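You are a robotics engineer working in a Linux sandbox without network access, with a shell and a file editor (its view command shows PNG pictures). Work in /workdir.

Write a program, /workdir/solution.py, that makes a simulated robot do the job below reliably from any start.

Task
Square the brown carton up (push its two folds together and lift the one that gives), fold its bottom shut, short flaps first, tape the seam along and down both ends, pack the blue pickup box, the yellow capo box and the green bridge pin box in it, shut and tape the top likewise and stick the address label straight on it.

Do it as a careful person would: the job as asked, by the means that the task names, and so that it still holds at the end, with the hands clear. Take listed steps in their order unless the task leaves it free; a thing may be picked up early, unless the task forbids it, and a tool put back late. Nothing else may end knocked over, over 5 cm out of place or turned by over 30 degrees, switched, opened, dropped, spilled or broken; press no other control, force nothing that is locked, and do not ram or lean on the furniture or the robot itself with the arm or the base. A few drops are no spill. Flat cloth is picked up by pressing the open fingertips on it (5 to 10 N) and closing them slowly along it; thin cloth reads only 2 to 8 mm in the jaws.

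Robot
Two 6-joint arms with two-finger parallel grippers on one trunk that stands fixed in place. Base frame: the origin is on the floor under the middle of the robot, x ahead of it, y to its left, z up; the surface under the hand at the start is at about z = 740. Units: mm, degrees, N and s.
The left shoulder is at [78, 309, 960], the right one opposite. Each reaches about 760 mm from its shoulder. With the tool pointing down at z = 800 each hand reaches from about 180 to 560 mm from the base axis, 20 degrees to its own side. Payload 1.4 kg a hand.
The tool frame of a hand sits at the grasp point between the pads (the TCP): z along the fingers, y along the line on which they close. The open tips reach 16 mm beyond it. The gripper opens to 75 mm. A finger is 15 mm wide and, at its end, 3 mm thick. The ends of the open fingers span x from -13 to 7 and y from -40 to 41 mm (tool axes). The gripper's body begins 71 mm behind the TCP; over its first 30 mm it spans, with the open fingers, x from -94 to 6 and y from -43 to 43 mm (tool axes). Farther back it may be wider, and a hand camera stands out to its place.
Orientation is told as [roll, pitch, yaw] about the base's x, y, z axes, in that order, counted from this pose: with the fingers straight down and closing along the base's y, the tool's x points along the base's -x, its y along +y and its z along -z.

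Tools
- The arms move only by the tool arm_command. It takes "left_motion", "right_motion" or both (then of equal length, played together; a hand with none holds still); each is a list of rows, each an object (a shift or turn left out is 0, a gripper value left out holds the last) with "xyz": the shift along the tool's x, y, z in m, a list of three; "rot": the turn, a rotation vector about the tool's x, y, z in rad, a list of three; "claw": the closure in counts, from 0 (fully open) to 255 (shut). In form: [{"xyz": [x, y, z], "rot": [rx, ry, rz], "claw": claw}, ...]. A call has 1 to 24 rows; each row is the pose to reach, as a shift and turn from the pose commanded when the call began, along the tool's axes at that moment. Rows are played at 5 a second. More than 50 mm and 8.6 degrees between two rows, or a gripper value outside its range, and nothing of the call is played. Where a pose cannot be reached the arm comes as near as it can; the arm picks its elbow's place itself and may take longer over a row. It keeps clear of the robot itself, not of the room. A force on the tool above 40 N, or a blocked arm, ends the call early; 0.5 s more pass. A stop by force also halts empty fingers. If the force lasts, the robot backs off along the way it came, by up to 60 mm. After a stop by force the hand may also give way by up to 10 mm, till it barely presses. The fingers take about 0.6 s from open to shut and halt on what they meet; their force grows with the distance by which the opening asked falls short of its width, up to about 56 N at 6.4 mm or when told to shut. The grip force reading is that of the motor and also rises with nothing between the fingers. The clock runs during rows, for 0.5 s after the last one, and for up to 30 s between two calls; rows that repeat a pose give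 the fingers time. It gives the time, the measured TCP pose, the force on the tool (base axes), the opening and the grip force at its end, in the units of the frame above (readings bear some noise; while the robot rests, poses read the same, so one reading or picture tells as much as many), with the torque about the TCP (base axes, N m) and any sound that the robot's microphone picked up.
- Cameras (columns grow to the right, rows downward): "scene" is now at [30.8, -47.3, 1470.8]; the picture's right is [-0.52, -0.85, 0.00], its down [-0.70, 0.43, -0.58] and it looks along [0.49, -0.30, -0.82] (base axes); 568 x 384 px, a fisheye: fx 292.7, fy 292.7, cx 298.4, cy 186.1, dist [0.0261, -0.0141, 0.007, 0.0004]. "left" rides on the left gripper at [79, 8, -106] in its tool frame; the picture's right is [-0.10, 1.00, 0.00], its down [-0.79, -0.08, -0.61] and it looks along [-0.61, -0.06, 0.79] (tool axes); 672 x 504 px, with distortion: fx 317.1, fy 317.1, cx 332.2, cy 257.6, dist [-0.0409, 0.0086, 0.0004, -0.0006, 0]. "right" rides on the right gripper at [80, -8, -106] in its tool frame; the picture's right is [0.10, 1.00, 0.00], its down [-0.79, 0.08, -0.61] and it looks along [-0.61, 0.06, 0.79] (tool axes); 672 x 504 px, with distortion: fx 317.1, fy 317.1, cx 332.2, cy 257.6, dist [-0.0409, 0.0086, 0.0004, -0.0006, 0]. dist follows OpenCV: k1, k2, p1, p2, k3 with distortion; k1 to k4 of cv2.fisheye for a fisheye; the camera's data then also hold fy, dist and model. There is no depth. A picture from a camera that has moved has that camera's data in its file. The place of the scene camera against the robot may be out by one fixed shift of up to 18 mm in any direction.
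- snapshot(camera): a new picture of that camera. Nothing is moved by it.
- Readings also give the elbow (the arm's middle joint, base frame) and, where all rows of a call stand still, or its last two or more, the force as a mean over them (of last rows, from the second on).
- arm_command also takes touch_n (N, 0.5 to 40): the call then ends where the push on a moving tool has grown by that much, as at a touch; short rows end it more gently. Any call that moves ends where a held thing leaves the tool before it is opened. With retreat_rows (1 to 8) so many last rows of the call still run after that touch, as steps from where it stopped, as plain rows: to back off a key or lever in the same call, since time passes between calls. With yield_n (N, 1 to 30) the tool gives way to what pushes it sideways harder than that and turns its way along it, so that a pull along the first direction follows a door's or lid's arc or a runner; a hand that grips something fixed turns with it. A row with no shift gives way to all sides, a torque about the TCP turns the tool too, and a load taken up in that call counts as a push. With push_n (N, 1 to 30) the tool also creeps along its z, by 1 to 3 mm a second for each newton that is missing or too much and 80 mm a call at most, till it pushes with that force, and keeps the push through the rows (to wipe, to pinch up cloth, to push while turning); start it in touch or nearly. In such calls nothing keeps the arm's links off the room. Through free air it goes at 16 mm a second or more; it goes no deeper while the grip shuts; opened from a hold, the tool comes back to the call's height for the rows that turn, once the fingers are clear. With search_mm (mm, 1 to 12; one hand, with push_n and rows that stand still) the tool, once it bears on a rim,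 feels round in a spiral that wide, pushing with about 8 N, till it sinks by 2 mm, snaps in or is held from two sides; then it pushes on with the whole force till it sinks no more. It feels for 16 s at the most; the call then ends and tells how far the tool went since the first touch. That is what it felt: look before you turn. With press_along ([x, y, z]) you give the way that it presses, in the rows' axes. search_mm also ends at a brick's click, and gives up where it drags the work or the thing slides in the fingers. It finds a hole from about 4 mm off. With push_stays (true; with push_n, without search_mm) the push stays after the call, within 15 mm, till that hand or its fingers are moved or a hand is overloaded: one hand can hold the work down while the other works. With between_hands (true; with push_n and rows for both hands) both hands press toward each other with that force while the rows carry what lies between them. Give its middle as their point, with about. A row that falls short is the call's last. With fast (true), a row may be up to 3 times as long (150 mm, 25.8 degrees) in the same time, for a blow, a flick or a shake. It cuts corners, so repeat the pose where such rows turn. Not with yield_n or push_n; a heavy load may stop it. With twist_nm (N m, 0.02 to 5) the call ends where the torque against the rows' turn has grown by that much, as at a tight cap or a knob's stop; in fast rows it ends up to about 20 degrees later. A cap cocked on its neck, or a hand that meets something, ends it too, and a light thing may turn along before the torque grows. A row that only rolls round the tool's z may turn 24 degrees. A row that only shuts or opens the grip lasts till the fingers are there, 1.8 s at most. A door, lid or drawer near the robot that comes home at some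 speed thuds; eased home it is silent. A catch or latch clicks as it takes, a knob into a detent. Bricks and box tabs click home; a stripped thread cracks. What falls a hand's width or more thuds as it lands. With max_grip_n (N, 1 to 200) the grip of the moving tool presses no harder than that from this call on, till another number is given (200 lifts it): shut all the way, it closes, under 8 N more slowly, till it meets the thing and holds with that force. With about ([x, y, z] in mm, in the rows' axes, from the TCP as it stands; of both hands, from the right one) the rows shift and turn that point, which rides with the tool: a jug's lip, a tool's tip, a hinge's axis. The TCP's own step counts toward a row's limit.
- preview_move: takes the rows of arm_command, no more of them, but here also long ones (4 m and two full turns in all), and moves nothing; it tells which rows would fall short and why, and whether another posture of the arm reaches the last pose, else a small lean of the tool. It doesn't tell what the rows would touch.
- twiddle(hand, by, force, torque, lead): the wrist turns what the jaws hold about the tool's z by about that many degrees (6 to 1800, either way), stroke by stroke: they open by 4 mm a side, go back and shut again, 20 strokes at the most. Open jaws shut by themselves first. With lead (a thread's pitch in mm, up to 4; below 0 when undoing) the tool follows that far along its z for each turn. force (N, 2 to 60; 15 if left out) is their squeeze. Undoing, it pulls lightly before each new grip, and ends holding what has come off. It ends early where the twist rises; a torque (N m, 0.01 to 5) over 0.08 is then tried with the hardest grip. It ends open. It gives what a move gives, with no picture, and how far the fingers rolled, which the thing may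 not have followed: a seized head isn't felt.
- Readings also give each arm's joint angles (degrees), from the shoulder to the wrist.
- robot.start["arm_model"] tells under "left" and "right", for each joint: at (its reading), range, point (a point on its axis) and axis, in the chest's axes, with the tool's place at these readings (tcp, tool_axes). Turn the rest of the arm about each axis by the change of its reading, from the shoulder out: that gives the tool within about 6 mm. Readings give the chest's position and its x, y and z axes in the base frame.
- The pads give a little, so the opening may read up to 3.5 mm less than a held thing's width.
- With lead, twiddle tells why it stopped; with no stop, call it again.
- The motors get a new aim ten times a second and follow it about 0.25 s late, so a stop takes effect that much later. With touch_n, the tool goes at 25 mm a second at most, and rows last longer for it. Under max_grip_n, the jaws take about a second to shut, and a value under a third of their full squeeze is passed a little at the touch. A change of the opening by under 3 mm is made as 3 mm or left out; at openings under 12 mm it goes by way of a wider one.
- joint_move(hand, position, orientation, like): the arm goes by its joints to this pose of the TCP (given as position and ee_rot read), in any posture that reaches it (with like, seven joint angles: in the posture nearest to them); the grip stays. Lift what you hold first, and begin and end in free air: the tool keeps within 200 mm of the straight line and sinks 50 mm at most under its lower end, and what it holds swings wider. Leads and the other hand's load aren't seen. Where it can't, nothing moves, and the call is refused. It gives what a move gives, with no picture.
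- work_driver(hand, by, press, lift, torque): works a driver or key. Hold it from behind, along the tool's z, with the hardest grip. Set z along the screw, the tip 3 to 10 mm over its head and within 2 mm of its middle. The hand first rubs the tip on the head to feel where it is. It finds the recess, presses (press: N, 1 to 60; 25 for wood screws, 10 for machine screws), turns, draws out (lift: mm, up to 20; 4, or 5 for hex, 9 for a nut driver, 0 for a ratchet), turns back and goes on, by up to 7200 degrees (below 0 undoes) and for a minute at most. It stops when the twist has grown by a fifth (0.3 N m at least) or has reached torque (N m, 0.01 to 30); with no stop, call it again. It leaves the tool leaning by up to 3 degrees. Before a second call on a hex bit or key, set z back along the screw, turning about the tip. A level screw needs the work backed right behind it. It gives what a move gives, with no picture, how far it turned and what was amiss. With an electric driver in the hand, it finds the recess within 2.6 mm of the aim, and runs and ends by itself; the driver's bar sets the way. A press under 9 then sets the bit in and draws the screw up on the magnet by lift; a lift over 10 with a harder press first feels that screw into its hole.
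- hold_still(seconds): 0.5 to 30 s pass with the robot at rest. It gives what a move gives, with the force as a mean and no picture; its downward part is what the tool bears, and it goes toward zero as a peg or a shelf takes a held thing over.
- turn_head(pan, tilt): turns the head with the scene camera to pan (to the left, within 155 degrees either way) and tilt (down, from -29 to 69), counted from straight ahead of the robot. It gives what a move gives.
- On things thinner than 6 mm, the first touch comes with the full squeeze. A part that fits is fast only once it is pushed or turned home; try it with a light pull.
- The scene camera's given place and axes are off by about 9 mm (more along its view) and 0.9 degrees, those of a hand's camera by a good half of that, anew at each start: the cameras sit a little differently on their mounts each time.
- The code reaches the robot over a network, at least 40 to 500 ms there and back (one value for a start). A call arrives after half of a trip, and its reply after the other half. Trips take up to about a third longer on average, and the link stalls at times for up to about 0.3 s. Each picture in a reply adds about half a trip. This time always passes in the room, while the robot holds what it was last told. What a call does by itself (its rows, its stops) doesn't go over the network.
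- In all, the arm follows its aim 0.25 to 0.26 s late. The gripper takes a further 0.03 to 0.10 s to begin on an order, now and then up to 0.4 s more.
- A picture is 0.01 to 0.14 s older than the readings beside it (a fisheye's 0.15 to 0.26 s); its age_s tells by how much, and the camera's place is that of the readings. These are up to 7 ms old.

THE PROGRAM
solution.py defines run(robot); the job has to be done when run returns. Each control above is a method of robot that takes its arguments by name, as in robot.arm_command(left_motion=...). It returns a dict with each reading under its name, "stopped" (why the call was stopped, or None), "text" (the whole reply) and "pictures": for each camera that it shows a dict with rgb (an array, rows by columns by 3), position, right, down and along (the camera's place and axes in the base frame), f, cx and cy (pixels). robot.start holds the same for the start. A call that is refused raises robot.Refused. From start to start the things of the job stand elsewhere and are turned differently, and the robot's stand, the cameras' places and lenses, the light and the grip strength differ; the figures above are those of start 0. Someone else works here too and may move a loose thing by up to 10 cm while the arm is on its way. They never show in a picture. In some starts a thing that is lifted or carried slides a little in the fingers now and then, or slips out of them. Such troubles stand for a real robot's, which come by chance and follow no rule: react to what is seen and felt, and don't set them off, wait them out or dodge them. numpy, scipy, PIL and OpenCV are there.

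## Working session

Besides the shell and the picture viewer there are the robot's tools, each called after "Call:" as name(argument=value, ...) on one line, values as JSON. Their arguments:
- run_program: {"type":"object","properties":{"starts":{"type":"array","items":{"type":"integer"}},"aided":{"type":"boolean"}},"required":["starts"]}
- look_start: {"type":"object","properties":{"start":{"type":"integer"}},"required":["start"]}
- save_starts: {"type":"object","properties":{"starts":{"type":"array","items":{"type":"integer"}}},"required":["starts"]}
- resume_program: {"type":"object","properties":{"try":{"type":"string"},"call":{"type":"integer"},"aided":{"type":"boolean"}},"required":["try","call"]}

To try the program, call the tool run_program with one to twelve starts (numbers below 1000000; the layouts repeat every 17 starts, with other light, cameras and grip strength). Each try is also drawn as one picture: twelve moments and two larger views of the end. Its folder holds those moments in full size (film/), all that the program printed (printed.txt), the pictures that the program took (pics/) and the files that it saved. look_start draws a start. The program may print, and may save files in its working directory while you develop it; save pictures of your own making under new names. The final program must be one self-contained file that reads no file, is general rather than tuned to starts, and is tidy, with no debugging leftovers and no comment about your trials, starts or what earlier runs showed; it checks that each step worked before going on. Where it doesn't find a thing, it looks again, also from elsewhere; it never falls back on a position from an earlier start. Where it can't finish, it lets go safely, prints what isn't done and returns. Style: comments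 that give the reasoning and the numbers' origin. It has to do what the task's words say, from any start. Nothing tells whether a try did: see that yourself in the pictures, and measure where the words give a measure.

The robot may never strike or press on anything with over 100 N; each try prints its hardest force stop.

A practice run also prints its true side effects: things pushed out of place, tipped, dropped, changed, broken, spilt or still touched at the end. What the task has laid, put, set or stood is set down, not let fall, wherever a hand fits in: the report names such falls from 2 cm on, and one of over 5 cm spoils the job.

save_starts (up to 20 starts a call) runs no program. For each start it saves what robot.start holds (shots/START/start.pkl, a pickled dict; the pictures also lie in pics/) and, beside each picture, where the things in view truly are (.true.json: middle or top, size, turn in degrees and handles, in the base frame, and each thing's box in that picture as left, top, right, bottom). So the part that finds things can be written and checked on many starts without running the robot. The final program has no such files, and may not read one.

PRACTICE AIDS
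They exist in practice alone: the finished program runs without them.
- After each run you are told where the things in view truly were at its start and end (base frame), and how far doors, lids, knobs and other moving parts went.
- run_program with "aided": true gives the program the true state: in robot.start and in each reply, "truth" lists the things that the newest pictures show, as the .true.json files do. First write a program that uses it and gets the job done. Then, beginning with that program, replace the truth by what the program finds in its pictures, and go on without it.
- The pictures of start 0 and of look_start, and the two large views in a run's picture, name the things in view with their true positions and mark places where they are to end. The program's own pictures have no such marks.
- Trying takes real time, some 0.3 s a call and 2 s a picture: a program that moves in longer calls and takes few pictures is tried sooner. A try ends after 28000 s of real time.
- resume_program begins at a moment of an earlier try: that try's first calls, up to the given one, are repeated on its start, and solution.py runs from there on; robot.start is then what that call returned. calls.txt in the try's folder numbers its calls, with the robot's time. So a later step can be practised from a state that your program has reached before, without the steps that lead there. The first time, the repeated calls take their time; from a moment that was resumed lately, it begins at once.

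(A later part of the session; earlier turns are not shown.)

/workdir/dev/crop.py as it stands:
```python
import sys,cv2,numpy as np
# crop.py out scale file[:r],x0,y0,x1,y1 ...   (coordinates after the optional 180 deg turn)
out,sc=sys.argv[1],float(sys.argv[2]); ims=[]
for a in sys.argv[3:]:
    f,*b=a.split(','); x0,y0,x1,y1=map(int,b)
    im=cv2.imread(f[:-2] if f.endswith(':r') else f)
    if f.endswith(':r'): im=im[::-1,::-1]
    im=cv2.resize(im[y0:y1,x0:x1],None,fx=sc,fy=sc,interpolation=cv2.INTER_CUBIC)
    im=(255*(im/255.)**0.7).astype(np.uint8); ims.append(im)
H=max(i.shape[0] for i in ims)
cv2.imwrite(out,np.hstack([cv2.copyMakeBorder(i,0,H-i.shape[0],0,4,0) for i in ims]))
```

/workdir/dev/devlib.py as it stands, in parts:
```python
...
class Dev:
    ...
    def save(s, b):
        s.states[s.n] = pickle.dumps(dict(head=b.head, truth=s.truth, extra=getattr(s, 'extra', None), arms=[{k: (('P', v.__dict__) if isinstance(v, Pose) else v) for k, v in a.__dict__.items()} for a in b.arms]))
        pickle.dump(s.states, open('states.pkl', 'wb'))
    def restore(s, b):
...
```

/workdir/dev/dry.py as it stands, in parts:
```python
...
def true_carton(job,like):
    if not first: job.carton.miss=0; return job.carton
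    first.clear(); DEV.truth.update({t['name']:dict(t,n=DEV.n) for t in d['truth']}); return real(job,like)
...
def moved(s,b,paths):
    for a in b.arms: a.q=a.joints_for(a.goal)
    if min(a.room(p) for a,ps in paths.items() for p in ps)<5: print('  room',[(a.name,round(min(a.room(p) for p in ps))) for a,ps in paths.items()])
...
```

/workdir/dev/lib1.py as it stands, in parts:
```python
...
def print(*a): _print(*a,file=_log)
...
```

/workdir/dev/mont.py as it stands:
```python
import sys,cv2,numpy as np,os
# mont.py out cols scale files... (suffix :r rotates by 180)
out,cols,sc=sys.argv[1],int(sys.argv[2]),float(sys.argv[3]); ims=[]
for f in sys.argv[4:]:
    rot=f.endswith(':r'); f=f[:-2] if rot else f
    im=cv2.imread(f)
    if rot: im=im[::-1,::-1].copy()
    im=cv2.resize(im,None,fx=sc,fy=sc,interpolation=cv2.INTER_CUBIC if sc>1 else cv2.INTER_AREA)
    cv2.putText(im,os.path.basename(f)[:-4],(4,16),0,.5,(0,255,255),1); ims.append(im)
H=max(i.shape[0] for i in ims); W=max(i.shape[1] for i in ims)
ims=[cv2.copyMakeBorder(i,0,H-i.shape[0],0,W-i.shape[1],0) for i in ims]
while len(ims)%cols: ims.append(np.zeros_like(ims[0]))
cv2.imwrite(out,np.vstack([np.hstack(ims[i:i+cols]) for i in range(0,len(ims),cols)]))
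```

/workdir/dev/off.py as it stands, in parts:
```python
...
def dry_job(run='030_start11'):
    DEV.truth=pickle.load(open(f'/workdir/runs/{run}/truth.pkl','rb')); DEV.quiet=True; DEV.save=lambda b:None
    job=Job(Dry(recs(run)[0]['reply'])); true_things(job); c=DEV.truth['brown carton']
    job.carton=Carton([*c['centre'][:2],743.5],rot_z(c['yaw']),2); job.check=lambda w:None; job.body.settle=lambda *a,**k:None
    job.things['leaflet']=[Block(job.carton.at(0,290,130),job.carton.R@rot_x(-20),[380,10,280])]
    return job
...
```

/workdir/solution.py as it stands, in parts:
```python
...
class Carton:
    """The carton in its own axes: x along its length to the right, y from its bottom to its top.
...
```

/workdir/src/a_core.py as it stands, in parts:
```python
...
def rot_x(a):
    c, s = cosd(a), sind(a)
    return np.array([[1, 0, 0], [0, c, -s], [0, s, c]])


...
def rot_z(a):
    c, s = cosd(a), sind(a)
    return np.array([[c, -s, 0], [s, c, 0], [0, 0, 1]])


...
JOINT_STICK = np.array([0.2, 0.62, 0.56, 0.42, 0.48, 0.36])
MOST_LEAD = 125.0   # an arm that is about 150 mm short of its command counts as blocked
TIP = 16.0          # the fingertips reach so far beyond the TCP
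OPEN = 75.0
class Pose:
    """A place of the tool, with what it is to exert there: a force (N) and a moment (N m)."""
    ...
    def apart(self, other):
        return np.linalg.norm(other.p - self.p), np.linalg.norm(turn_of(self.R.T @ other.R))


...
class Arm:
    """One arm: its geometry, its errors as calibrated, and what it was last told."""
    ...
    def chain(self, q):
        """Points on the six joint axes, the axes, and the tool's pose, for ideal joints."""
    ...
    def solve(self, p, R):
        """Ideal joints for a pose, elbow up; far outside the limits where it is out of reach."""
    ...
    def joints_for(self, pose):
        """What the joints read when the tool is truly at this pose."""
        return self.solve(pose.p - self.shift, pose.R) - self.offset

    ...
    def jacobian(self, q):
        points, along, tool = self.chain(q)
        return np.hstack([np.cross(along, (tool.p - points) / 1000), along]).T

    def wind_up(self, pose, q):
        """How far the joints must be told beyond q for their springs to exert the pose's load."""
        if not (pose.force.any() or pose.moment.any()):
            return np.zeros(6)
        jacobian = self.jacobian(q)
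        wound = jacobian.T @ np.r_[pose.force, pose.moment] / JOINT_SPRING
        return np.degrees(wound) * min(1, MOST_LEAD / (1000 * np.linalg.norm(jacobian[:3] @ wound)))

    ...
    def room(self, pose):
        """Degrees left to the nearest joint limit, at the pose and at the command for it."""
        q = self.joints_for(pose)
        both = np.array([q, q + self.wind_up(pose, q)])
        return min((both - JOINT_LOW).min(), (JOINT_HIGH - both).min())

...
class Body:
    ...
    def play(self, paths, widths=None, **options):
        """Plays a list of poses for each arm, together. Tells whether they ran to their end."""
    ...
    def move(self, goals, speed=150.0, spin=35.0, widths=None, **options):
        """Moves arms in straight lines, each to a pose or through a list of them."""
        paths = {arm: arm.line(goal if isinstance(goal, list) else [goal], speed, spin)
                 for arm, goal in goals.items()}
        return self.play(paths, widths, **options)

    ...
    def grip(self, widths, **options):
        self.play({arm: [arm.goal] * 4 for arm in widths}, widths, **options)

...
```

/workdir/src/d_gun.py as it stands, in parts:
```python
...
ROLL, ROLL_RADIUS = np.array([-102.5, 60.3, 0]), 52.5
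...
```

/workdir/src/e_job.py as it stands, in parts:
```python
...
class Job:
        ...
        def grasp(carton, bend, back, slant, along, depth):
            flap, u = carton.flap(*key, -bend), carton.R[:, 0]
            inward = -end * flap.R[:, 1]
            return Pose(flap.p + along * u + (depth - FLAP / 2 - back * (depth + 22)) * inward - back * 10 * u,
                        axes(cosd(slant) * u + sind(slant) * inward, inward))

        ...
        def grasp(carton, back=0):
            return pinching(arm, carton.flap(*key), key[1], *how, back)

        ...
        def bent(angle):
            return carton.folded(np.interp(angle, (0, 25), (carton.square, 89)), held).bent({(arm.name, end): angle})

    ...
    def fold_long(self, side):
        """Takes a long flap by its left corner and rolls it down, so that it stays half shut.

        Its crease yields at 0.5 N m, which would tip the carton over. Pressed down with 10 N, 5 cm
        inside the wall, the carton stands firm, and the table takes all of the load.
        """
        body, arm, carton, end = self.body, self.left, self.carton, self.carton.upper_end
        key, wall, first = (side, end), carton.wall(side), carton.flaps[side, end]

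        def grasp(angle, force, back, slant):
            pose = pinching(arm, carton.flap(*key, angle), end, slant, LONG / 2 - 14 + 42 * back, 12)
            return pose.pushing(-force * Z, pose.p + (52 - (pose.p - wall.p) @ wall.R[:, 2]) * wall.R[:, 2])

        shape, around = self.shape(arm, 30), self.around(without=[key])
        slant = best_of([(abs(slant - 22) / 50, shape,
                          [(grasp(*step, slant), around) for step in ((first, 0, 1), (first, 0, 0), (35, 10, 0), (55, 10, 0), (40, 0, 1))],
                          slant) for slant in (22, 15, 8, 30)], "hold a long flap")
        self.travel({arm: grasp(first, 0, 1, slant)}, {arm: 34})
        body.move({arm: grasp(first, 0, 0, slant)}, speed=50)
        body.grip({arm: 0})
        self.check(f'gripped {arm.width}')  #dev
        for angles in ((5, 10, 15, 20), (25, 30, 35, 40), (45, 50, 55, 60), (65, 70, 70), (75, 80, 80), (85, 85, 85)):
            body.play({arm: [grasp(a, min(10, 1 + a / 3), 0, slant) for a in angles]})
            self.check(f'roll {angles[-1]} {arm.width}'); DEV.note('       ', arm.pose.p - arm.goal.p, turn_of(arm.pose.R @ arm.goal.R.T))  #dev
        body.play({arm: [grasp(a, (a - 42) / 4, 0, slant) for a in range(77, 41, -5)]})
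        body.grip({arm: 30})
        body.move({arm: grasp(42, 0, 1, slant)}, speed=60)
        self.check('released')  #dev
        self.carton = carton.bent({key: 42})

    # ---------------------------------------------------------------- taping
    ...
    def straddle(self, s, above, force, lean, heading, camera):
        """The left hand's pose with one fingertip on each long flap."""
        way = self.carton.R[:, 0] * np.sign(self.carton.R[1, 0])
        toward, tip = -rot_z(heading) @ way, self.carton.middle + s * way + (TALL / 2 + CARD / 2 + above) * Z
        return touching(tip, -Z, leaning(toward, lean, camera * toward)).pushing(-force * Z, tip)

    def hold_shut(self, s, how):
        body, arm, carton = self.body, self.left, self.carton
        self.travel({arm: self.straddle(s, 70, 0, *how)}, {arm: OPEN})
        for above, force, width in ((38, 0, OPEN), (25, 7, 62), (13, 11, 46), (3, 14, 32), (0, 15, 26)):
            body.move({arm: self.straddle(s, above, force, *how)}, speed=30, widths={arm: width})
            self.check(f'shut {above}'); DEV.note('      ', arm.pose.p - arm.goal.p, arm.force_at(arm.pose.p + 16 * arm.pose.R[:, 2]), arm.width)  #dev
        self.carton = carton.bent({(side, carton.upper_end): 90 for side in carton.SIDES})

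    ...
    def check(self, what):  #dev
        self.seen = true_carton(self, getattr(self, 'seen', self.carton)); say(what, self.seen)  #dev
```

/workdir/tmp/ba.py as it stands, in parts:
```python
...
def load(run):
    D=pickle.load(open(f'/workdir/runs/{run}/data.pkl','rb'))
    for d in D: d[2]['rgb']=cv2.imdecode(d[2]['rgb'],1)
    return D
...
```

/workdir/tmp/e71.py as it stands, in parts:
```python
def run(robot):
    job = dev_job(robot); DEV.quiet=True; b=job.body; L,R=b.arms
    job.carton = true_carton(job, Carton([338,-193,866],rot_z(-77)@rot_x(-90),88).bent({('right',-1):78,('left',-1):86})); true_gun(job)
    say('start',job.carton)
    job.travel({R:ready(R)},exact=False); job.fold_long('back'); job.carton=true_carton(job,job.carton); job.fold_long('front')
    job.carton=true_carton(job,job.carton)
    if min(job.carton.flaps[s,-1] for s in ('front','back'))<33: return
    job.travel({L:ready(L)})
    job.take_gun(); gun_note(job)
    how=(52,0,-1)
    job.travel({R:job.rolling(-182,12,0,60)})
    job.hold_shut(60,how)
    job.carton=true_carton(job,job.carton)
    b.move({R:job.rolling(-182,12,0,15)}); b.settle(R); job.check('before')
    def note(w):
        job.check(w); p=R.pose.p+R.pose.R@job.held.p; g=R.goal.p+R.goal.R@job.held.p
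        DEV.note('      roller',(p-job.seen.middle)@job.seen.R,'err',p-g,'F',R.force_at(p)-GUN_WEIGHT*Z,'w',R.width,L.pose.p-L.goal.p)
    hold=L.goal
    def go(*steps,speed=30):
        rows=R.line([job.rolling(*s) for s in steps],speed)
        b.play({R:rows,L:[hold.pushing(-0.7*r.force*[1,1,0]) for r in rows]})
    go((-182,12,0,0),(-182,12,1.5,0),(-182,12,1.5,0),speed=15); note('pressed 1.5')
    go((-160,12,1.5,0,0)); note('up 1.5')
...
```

```bash
cd /workdir/runs/072_start11; python ../../dev/crop.py /workdir/tmp/o.png 3 v240s.jpg,220,90,420,250 v242s.jpg,220,90,420,250 v244s.jpg,220,90,420,250; cd /workdir; cat > tmp/blk.py <<'E'
from off import *
import re
rows=[]
for f in sorted(glob.glob('/workdir/runs/0[4-7]*/states.pkl')):
    h=pickle.load(open(f,'rb')); log=open(f.replace('states.pkl','log.txt')).read()
    stops={int(m[1]):m[2] for m in re.finditer(r'^(\d+) STOP (.*)$',log,re.M)}
    for n,s in h.items():
        for s in pickle.loads(s)['arms']:
            A=Arm(s['name']); told=Pose(**s['told'][1]); now=A.chain(s['q'])[2]
            lag=A.solve(told.p,told.R)-s['q']; st=stops.get(n,'')
            b='blocked;' in st and s['name'] in st
            if st and not b: continue
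            mm,deg=now.apart(told)
            if b or mm>85 or deg>18: rows.append((round(mm),round(deg),b,f[14:17],n,s['name'][0],lag.round(),st[11:18]))
for r in sorted(rows,key=lambda r:r[0]): print(*r)
E
dev/py tmp/blk.py | awk 'NR%2==0 || /True/' | tail -70
```

```text
52 13 True 065 138 r [  0.  -0.  -1. -11.  -2.  -0.] row 4 (
82 20 False 057 129 r [-0.  2.  4. 13.  3.  1.] 
88 20 False 052 125 r [-1.  1.  5. 13.  3. -0.] 
88 19 False 052 129 r [-1.  3.  4. 11.  6. -1.] 
91 22 False 057 131 r [-0.  2.  4. 15.  4.  2.] 
93 16 False 050 123 l [ 3.  2.  3. 10. -2.  1.] 
98 24 False 057 133 r [ 0.  2.  5. 16.  3.  2.] 
100 16 False 053 129 r [-0.  5.  8.  2.  9. -3.] 
104 13 False 053 114 l [ 8. 15. -9.  2.  5. -3.] 
107 19 False 065 136 l [ 3.  3.  3. 10. -3.  2.] 
109 20 False 062 180 l [0. 6. 3. 9. 6. 0.] 
112 19 False 053 133 r [-0.  5.  9.  3. 10. -4.] 
113 27 True 065 140 r [ -0.   0.  -3. -22.  -5.  -2.] row 7 (
115 19 False 057 154 l [-3.  6.  4.  6.  8. -1.] 
118 22 False 062 191 l [-0.  6.  4. 11.  8. -0.] 
118 22 False 062 196 l [-0.  6.  4. 11.  8. -0.] 
120 20 False 053 137 r [-0.  6.  9.  4. 11. -4.] 
120 22 False 062 185 l [ 0.  7.  3. 11.  6. -0.] 
122 22 False 061 181 l [-0.  7.  4. 10.  6.  0.] 
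123 22 True 072 172 l [ 0.  4.  4. 15.  2.  1.] row 4 (
124 25 True 065 140 l [  4.   4.   1.  14. -11.   3.] row 7 (
125 23 True 072 180 l [ 1.  5.  1. 17. -2.  2.] row 5 (
127 21 False 071 172 l [  4.   4.   5.  11.  -2. -10.] 
128 25 True 065 142 l [  5.   3.   2.  13. -10.   4.] row 7 (
128 22 True 072 245 l [ 1.  4.  7. 10. -0.  2.] row 2 (
131 31 True 065 142 r [ -0.  -0.  -4. -26.  -6.  -1.] row 7 (
132 24 True 072 174 l [ 0.  5.  3. 16. -0.  2.] row 6 (
132 24 True 072 176 l [ 1.  5.  3. 16. -0.  3.] row 5 (
132 24 True 072 178 l [ 1.  5.  3. 16. -1.  3.] row 5 (
147 27 True 065 138 l [ 4.  4.  4. 17. -4.  2.] row 4 (
330 29 False 053 116 l [ 23.  54. -48.  17.   4.   3.] 
545 69 False 053 118 l [ 46.  75. -37.  23.  10.   6.] 
569 77 False 053 121 l [ 57.  73. -34.  27.  15.   7.] 
572 77 False 053 129 l [ 57.  72. -34.  27.  14.   8.] 
572 77 False 053 133 l [ 57.  72. -34.  27.  13.   8.] 
572 77 False 053 137 l [ 57.  72. -34.  27.  13.   8.] 
572 77 False 053 141 l [ 57.  72. -34.  27.  14.   8.] 
572 77 False 053 145 l [ 57.  72. -34.  27.  14.   8.] 
573 77 False 053 127 l [ 57.  72. -34.  27.  13.   8.] 
```

View /workdir/tmp/o.png

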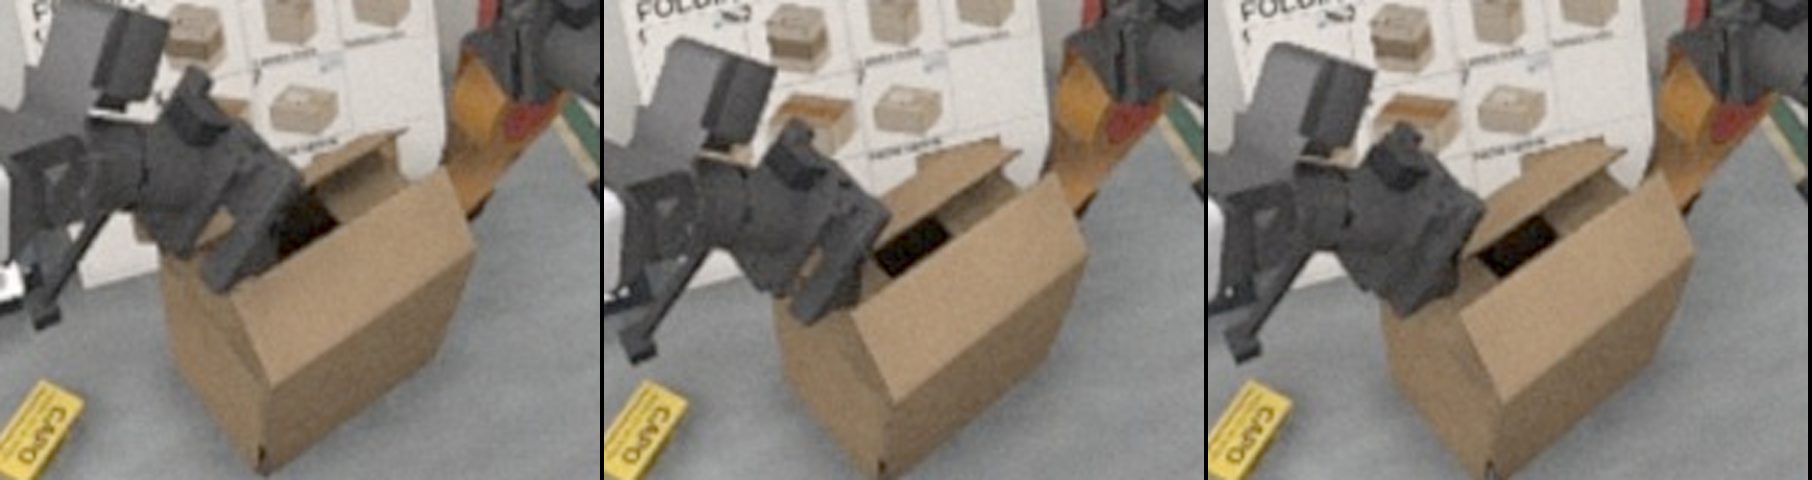

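```bash
cd /workdir
python - <<'E'
s=open('src/a_core.py').read()
s=s.replace("MOST_LEAD = 125.0   # an arm that is about 150 mm short of its command counts as blocked","MOST_LEAD = 110.0   # an arm that stays about 120 mm short of its command counts as blocked")
open('src/a_core.py','w').write(s)
s=open('src/e_job.py').read()
s=s.replace("""        body.play({arm: [grasp(a, (a - 42) / 4, 0, slant) for a in range(77, 41, -5)]})
        body.grip({arm: 30})
        body.move({arm: grasp(42, 0, 1, slant)}, speed=60)
        self.check('released')  #dev
        self.carton = carton.bent({key: 42})
""","""        body.play({arm: [grasp(a, (a - 50) / 4, 0, slant) for a in range(80, 54, -5)]})
        body.grip({arm: 30})
        body.move({arm: grasp(52, 0, 1, slant)}, speed=60)
        self.check('released')  #dev
        self.carton = carton.bent({key: 48})
""")
s=s.replace("grasp(a, min(10, 1 + a / 3), 0, slant)","grasp(a, min(9, 1 + a / 3), 0, slant)")
s=s.replace("((5, 10, 15, 20), (25, 30, 35, 40), (45, 50, 55, 60), (65, 70, 70), (75, 80, 80), (85, 85, 85))","(range(5, 46, 5), (*range(50, 91, 5), 90, 90))")
s=s.replace("((38, 0, OPEN), (25, 7, 62), (13, 11, 46), (3, 14, 32), (0, 15, 26))","((40, 0, OPEN), (25, 6, 60), (13, 10, 42), (3, 13, 26), (0, 14, 16))")
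open('src/e_job.py','w').write(s)
e=open('tmp/e71.py').read()
e=e.replace("job.fold_long('back'); job.carton=true_carton(job,job.carton); job.fold_long('front')\n    job.carton=true_carton(job,job.carton)","job.fold_long('back'); job.fold_long('front')")
e=e.replace("    job.hold_shut(60,how)\n    job.carton=true_carton(job,job.carton)\n","    job.hold_shut(60,how)\n    job.carton=true_carton(job,job.carton)\n    if min(job.carton.flaps[s,-1] for s in ('front','back'))<70: return\n")
e=e.replace("how=(52,0,-1)","how=(46,0,-1)")
open('tmp/e73.py','w').write(e)
E
cat > tmp/st.py <<'E'
from off import *
job=dry_job(); L=job.left
for mid in ([425,-200],[380,-200],[470,-220],[425,-150]):
  for z,Rr in ((866,-90),(794,90)):
    job.carton=Carton([0,0,0],rot_z(-77)@rot_x(-90),90).moved(np.r_[mid,z],rot_z(-77)@rot_x(-90))
    o=[]
    for s in (60,85):
      for lean in (30,38,46,52,60):
        P=job.straddle(s,0,1,lean,0,-1); q=L.joints_for(P); J=L.jacobian(q); lead=1000*np.linalg.norm(J[:3]@np.radians(L.wind_up(P,q)))
        o.append(f'{110/lead:.0f}N/{L.room(job.straddle(s,0,14,lean,0,-1)):.0f}/{L.room(job.straddle(s,70,0,lean,0,-1)):.0f}')
    print(mid,z,o)
E
dev/py tmp/st.py; python dev/dry.py 066_start11 161 < tmp/e73.py | tail -3
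```

```text
[425, -200] 866 ['18N/14/-34', '15N/36/14', '13N/51/39', '12N/62/52', '12N/60/60', '18N/26/-31', '16N/40/30', '14N/53/48', '13N/62/59', '12N/58/58']
[425, -200] 794 ['17N/35/15', '14N/51/40', '13N/65/56', '12N/63/63', '11N/60/60', '17N/42/32', '15N/55/49', '13N/65/63', '13N/62/62', '12N/58/58']
[380, -200] 866 ['18N/29/1', '15N/43/35', '14N/56/52', '13N/67/63', '12N/63/63', '19N/33/22', '16N/46/39', '14N/58/53', '13N/65/65', '12N/60/62']
[380, -200] 794 ['17N/45/36', '15N/57/52', '13N/69/67', '12N/67/67', '12N/60/63', '18N/48/40', '15N/60/55', '14N/68/68', '13N/62/65', '12N/54/62']
[470, -220] 866 ['58N/-38/-42', '94N/-32/-36', '13N/33/-30', '12N/46/29', '11N/58/47', '74N/-34/-38', '15N/23/-33', '13N/44/24', '12N/55/40', '11N/57/55']
[470, -220] 794 ['79N/-34/-36', '14N/26/-30', '12N/45/33', '11N/55/46', '11N/58/58', '16N/16/-33', '14N/40/24', '13N/54/44', '12N/61/55', '11N/57/57']
[425, -150] 866 ['19N/29/11', '16N/42/33', '14N/54/49', '13N/60/60', '13N/56/56', '20N/32/20', '17N/44/36', '15N/55/50', '14N/59/59', '13N/54/54']
[425, -150] 794 ['18N/44/36', '16N/56/50', '14N/63/63', '13N/60/60', '13N/56/56', '19N/47/39', '16N/58/52', '15N/62/62', '14N/59/59', '13N/54/54']
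route right 0.0 31 [13 13] 
route left 0.0 21 [13 13] 
dry ok 84.4 s
```

Call:
resume_program(try="066_start11", call=161, aided=true)

```text
start 11: the program ran to its end; ended at 424 s after 123 calls; force stops 0; side effects: order carton back bottom is still touched; order carton front bottom is still touched; order gun is still touched; picture: runs/073_start11/film.png
truly, at the start (base frame, mm): brown carton middle [386.0, -157.0, 742.0], turned -86.0 degrees; blue pickup box middle [261.0, 81.0, 758.0], turned 111.0 degrees; brown carton inside top [342.0, -160.0, 818.0], turned -86.0 degrees; yellow capo box middle [411.0, 72.0, 754.0], turned 136.0 degrees; green bridge pin box middle [453.0, 190.0, 753.0], turned 128.0 degrees; address label middle [584.0, 97.0, 815.0], turned -85.0 degrees; knurled brass nut middle [256.0, 400.0, 756.0], turned -90.0 degrees; chrome dome knob middle [310.0, 410.0, 749.0], turned -90.0 degrees; knurled brass nut middle [256.0, 350.0, 756.0], turned -90.0 degrees; new potentiometer middle [363.0, 417.0, 758.0], turned -90.0 degrees; chrome dome knob middle [310.0, 350.0, 749.0], turned -90.0 degrees; nut rail middle [256.0, 350.0, 747.0], turned -90.0 degrees; brown carton left bottom flap middle [299.0, -128.0, 748.0], turned to 0.0 degrees (shut 90.0, open 0.0); brown carton front bottom flap middle [298.0, -163.0, 742.0], turned to 0.0 degrees (shut 90.0, open 0.0); new potentiometer middle [363.0, 349.0, 758.0], turned -90.0 degrees; knurled brass nut middle [256.0, 300.0, 756.0], turned -90.0 degrees
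truly, at the end (base frame, mm): brown carton middle [358.0, -204.0, 866.0], turned -77.0 degrees; blue pickup box middle [261.0, 81.0, 758.0], turned 111.0 degrees; brown carton inside top [433.0, -187.0, 911.0], turned -77.0 degrees; yellow capo box middle [411.0, 72.0, 754.0], turned 136.0 degrees; green bridge pin box middle [453.0, 190.0, 753.0], turned 128.0 degrees; brown carton left bottom flap middle [415.0, -118.0, 909.0], turned to 96.4 degrees (shut 90.0, open 0.0); red tape gun middle [439.0, -230.0, 1132.0], turned -154.0 degrees; brown carton left wall middle [408.0, -81.0, 866.0], turned to 87.6 degrees (shut 90.0, open 0.0); brown carton front bottom flap middle [395.0, -196.0, 917.0], turned to 90.5 degrees (shut 90.0, open 0.0); brown carton back bottom flap middle [472.0, -184.0, 917.0], turned to 90.5 degrees (shut 90.0, open 0.0); brown carton back wall middle [509.0, -175.0, 866.0], turned to 92.4 degrees (shut 90.0, open 0.0); brown carton left top flap middle [408.0, -82.0, 781.0], turned to 1.0 degrees (shut 90.0, open 0.0); brown carton front top flap middle [357.0, -205.0, 778.0], turned to -1.4 degrees (shut 90.0, open 0.0); brown carton right wall middle [459.0, -299.0, 866.0], turned to 87.6 degrees (shut 90.0, open 0.0); carton leaflet middle [679.0, -207.0, 873.0], turned -87.0 degrees; label feeder middle [610.0, 99.0, 777.0], turned -85.0 degrees
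truly, parts that move: brown carton left bottom flap turns from 90 (shut) to 0 (open) degrees: 0 at the start, 0 to 101.1 on the way, 96.4 at the end; brown carton front bottom flap turns from 90 (shut) to 0 (open) degrees: 0 at the start, -2 to 90.5 on the way, 90.5 at the end; brown carton left wall turns from 90 (shut) to 0 (open) degrees: 87.4 at the start, 87.4 to 92.2 on the way, 87.6 at the end; brown carton back bottom flap turns from 90 (shut) to 0 (open) degrees: -5.8 at the start, -5.8 to 90.5 on the way, 90.5 at the end; brown carton back wall turns from 90 (shut) to 0 (open) degrees: 92.6 at the start, 87.8 to 92.6 on the way, 92.4 at the end; brown carton right bottom flap turns from 90 (shut) to 0 (open) degrees: 96.3 at the start, 95.8 to 96.3 on the way, 95.8 at the end; brown carton left top flap turns from 90 (shut) to 0 (open) degrees: 1.1 at the start, 1 to 1.1 on the way, 1 at the end; brown carton front top flap turns from 90 (shut) to 0 (open) degrees: 1 at the start, -4.2 to 2.6 on the way, -1.4 at the end
```

```bash
cd /workdir; cut -c1-170 runs/073_start11/log.txt | sed 's/ u \[/ u[/; s/v \[ *-\?0\. *-\?0\. -100.\] //; s/low [0-9.]* //; s/RB9. //; s/LB9. //'
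```

```text
    162 start mid [ 424.8 -199.9  866.2] u[ 22. -97.  -0.] sq 87 BB-6 
route right 0.0 11 [13 13] 
choose hold a long flap 1.0 0.86  
route left 0.0 30 [13 13] 
    173 gripped 2.4 mid [ 429.8 -199.3  867.1] u[ 23. -97.  -0.] v [  -1.   -0. -100.] sq 87 BB-4 
174 STOP stopped in row 10 (left hand): the arm was blocked; the commanded pose is now the measured one ["left joints allow a turn about the tool's z of: [60.0, -160.0]"]
    175 roll 45 2.4 mid [ 433.8 -202.6  873.9] u[ 22. -98.   3.] v [   7.   -1. -100.] sq 87 BB43 
        [0. 0. 0.] [0. 0. 0.]
    177 roll 90 2.8 mid [ 432.8 -197.9  867.6] u[ 24. -97.   1.] v [   2.   -0. -100.] sq 92 FT2 BB84 LB101 
        [-3.6  4.6  1.8] [-2.2  4.8  0.7]
    181 released mid [ 436.8 -179.9  866.3] u[ 38. -93.   0.] sq 91 BB46 
choose hold a long flap 1.0 0.86  
route left 0.0 8 [13 13] 
    190 gripped 2.4 mid [ 433.4 -197.4  866.5] u[ 24. -97.  -0.] sq 87 FB-2 BB44 
    192 roll 45 2.4 mid [ 431.3 -196.2  866.5] u[ 24. -97.   0.] sq 88 FB44 BB44 
        [-0.1  1.6 -1.6] [-0.1 -0.5  0.3]
    194 roll 90 2.4 mid [ 432.5 -190.9  869.5] u[ 24. -97.   3.] v [   1.   -3. -100.] sq 87 FB84 BB44 BT2 
        [-2.3  7.7  4.1] [-1.2 -4.9  0.3]
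    198 released mid [ 431.8 -191.3  866.3] u[ 23. -97.  -0.] sq 87 FB44 BB44 
route left 0.0 18 [13 13] 
dry turned 18
route right 0.0 20 [13 13] 
    215  gun true-model (gun axes): centre [-0.7  1.  -3.6] handle [-0.1  2.  -2.4] tilt 0 1 w 22.0 50.5
route right 0.0 31 [13 13] 
route left 0.0 21 [13 13] 
    228 shut 40 mid [ 431.8 -191.2  866.2] u[ 24. -97.  -0.] sq 87 FB44 BB45 
       [ 3. -0.  3.] [-0.1 -0.4 -0.6] 75.2
    230 shut 25 mid [ 430.8 -190.7  866. ] u[ 23. -97.  -0.] sq 87 FB61 BB65 
       [-0.8  3.2 -2.4] [ 0.2 -0.6 -5.8] 61.2
    232 shut 13 mid [ 430.1 -191.   866. ] u[ 23. -97.  -0.] sq 88 FB85 BB86 
       [ -4.5   7.4 -11.5] [-0.5  0.6 -8.6] 41.6
    234 shut 3 mid [ 430.2 -190.7  866.1] u[ 23. -97.   0.] sq 88 FB90 BB90 
       [-6.1  9.7 -7.6] [ -0.1  -0.3 -12.7] 26.4
    236 shut 0 mid [ 430.1 -190.6  866.2] u[ 23. -97.   0.] sq 88 FB90 BB90 
       [-6.9  9.4 -5.2] [  0.   -0.5 -13.2] 16.8
    244 before mid [ 430.1 -190.6  866.2] u[ 23. -97.   0.] sq 88 FB90 BB90 
    246 pressed 1.5 mid [ 430.3 -190.6  866.1] u[ 23. -97.   0.] sq 88 FB90 BB90 
      roller [127.   -2.2  -0.7] err [-0.  -1.6 -0.8] F [-0.1  1.3 -0.3] w 22.0 [-7.5  8.7 -5.4]
    248 up 1.5 mid [ 430.3 -190.6  866.1] u[ 23. -97.   0.] sq 88 FB90 BB90 
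      roller [127.2 -24.    1.4] err [ 2.  -1.2 -1. ] F [-1.4  1.1  0.8] w 22.0 [-7.5  8.6 -5.4]
249 TEXT ['heard: rip']
    250 up 3 mid [ 430.3 -190.6  866.1] u[ 23. -97.   0.] sq 88 FB90 BB90 
      roller [125.9 -44.6  -1.8] err [-1.3 -0.7 -2.4] F [-0.9  2.7  0.5] w 22.0 [-8.1  8.  -5.3]
251 TEXT ['heard: rip']
    252 edge mid [ 430.3 -190.6  866.1] u[ 23. -97.   0.] sq 88 FB90 BB90 
      roller [ 92.2 -63.8  -2.7] err [-1.8 -2.6 -0.9] F [ 1.2  0.  -5.9] w 22.0 [-6.5  9.5 -5.2]
    254 3N mid [ 430.3 -190.6  866.1] u[ 23. -97.   0.] sq 88 FB90 BB90 
      roller [ 64.3 -64.5  -1.5] err [-0.2 -4.4 -0.1] F [ 0.1  0.2 -3.1] w 22.0 [-6.4  9.6 -5. ]
    256 1.5N mid [ 430.3 -190.6  866.1] u[ 23. -97.   0.] sq 88 FB90 BB90 
      roller [ 31.4 -65.3  -0.9] err [-0.3 -1.4  0.8] F [ 0.7  0.1 -2.4] w 22.0 [-6.4  9.6 -5. ]
257 TEXT ['heard: snap, rip, rip']
    258 5 mid [ 430.3 -190.6  866.1] u[ 23. -97.   0.] sq 88 FB90 BB90 
      roller [  1.6 -64.   -0.1] err [ 1.7 -6.3 -0.6] F [ 0.7  0.5 -6.2] w 22.0 [-6.4  9.6 -5. ]
260 TEXT ['heard: rip']
    261 lean -25 3 mid [ 430.4 -190.5  866.1] u[ 23. -97.   0.] sq 88 FB90 BB90 
      roller [ -5.3 -63.9   1.9] err [ 2.2  0.9 -0.7] F [-1.7 -2.8 -2. ] w 22.0 [-6.4  9.5 -5. ]
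    264 lean -42 2 mid [ 430.4 -190.6  866.1] u[ 23. -97.   0.] sq 88 FB90 BB90 
      roller [ -3.7 -66.    1.7] err [ 2.4 -0.8  1.4] F [-0.1 -1.6 -2.7] w 22.0 [-6.4  9.5 -5. ]
    267 lean -50 2 mid [ 431.5 -190.3  866.1] u[ 23. -97.   0.] sq 88 FB90 BB90 
      roller [ -1.8 -78.4   3.5] err [ 5.5 -2.  13.8] F [ 0.7  0.3 -5.2] w 22.0 [-5.7  9.2 -5.4]
    270 lean -56 2 mid [ 433.5 -189.9  866.1] u[ 23. -97.   0.] sq 88 FB90 FT-2 BB90 
      roller [ -0.1 -89.3   2.1] err [ 6.5 -3.6 24.7] F [ 1.8  2.8 -7.6] w 22.0 [-4.4  9.5 -5.6]
    273 lean -56 5 mid [ 433.5 -189.9  866.1] u[ 23. -97.   0.] sq 88 FB90 FT-2 BB90 
      roller [  0.7 -87.3   2.5] err [ 7.1 -4.2 22.8] F [  2.2   3.3 -10.7] w 22.0 [-4.3  9.5 -5.6]
    276 lean -62 5 mid [ 436.8 -189.   865.9] u[ 23. -97.   0.] sq 88 FB90 FT-4 BB90 
      roller [  4.6 -94.    3.5] err [12.5 -6.9 29.3] F [  2.1   3.8 -11.3] w 22.0 [-2.2  9.7 -5.7]
    279 lean -62 9 mid [ 437.  -189.1  865.8] u[ 23. -97.   0.] sq 88 FB90 FT-4 BB90 
      roller [  5.9 -90.9   4.4] err [13.6 -8.  26.1] F [  2.9   4.4 -15.3] w 22.0 [-2.1  9.6 -5.7]
    283 off mid [ 433.5 -190.   866.1] u[ 23. -97.   0.] sq 88 FB90 BB90 
      roller [  -4.9 -124.9   -1.3] err [2.2 0.4 0.3] F [-0.7 -0.8  0.5] w 22.0 [-5.4  9.1 -5.6]
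```

```bash
cd /workdir/runs/073_start11; ls v*l.jpg; python ../../dev/mont.py /workdir/tmp/o.png 3 1 v259l.jpg v262l.jpg v265l.jpg v268l.jpg v277l.jpg v284l.jpg
```

```text
v259l.jpg
v262l.jpg
v265l.jpg
v268l.jpg
v271l.jpg
v274l.jpg
v277l.jpg
v280l.jpg
v284l.jpg
```

View /workdir/tmp/o.png

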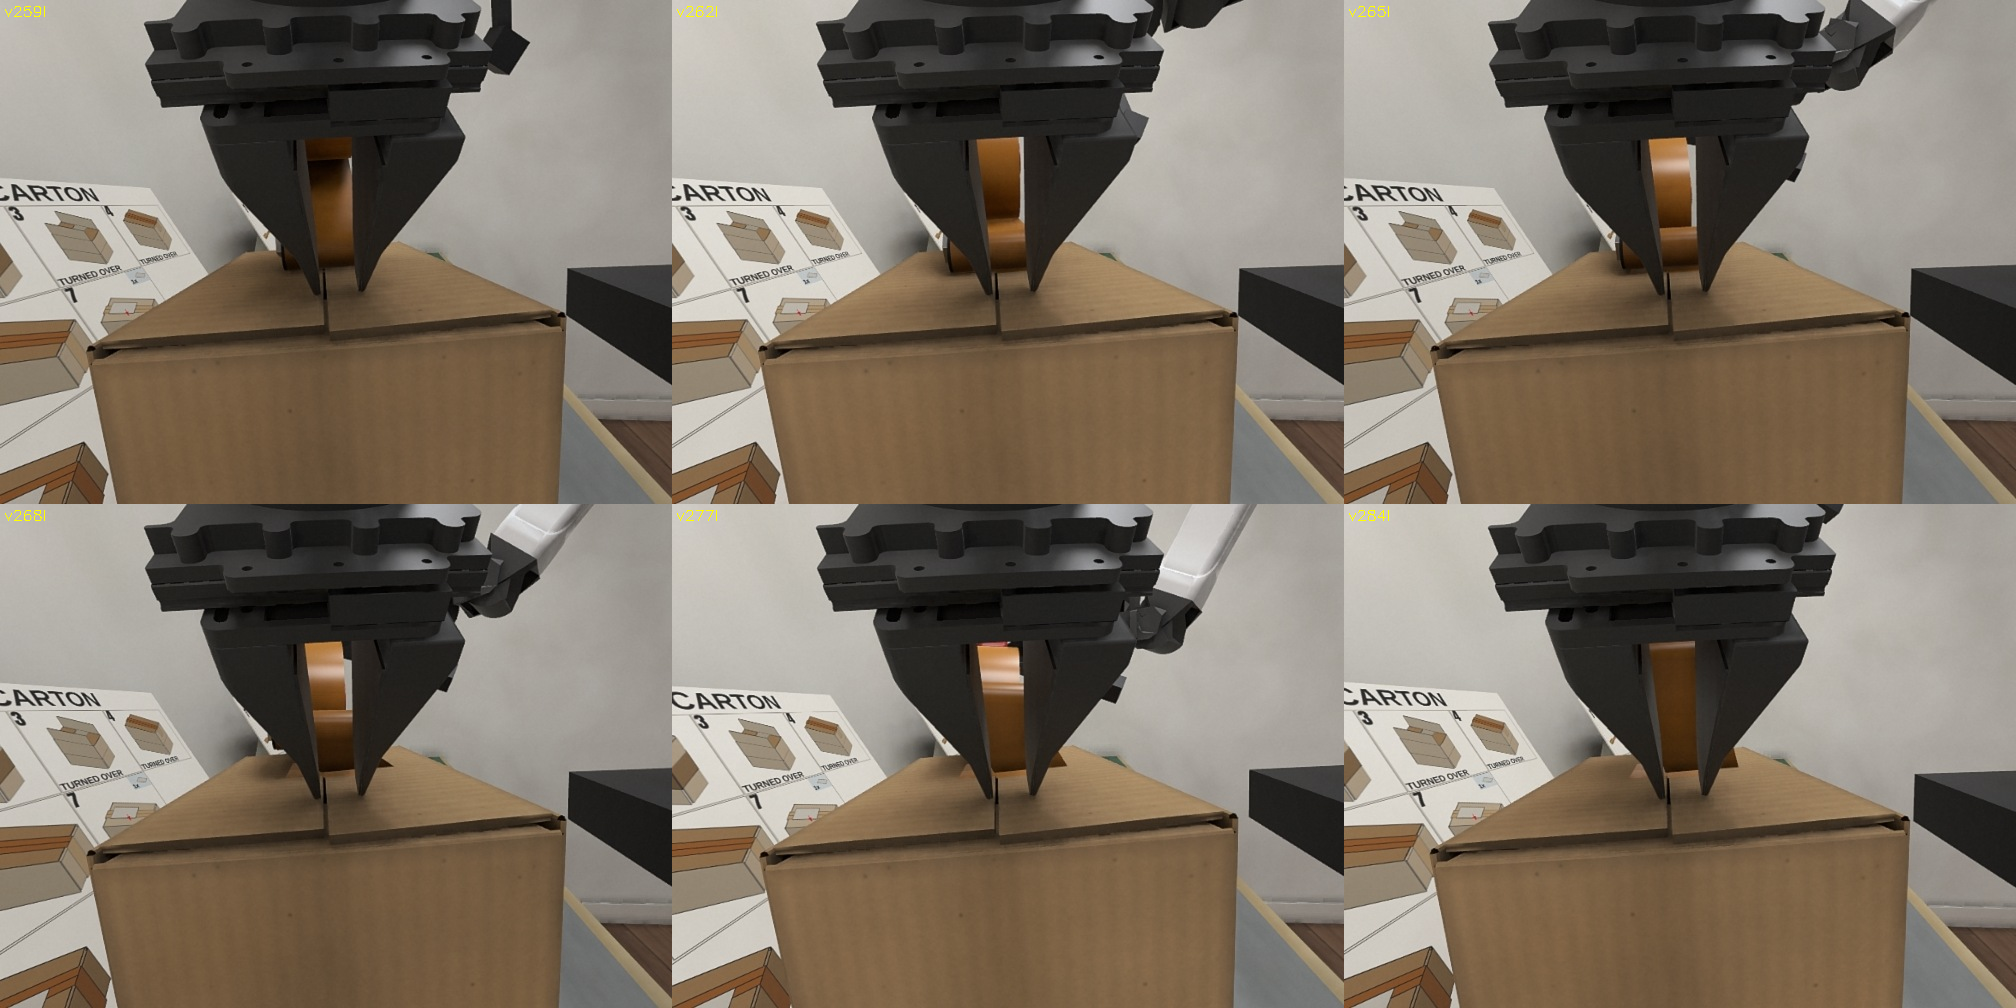

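```bash
cd /workdir/runs/073_start11; ls film; python ../../dev/crop.py /workdir/tmp/o.png 5 v254s.jpg,270,120,420,230 v256s.jpg,270,120,420,230 v283s.jpg,270,120,420,230; python -c "
from PIL import Image
print(Image.open('film.png').size)"
```

```text
00_244s.png
01_267s.png
02_292s.png
03_304s.png
04_353s.png
05_363s.png
06_374s.png
07_380s.png
08_389s.png
09_401s.png
10_411s.png
11_424s.png
(1280, 1000)
```

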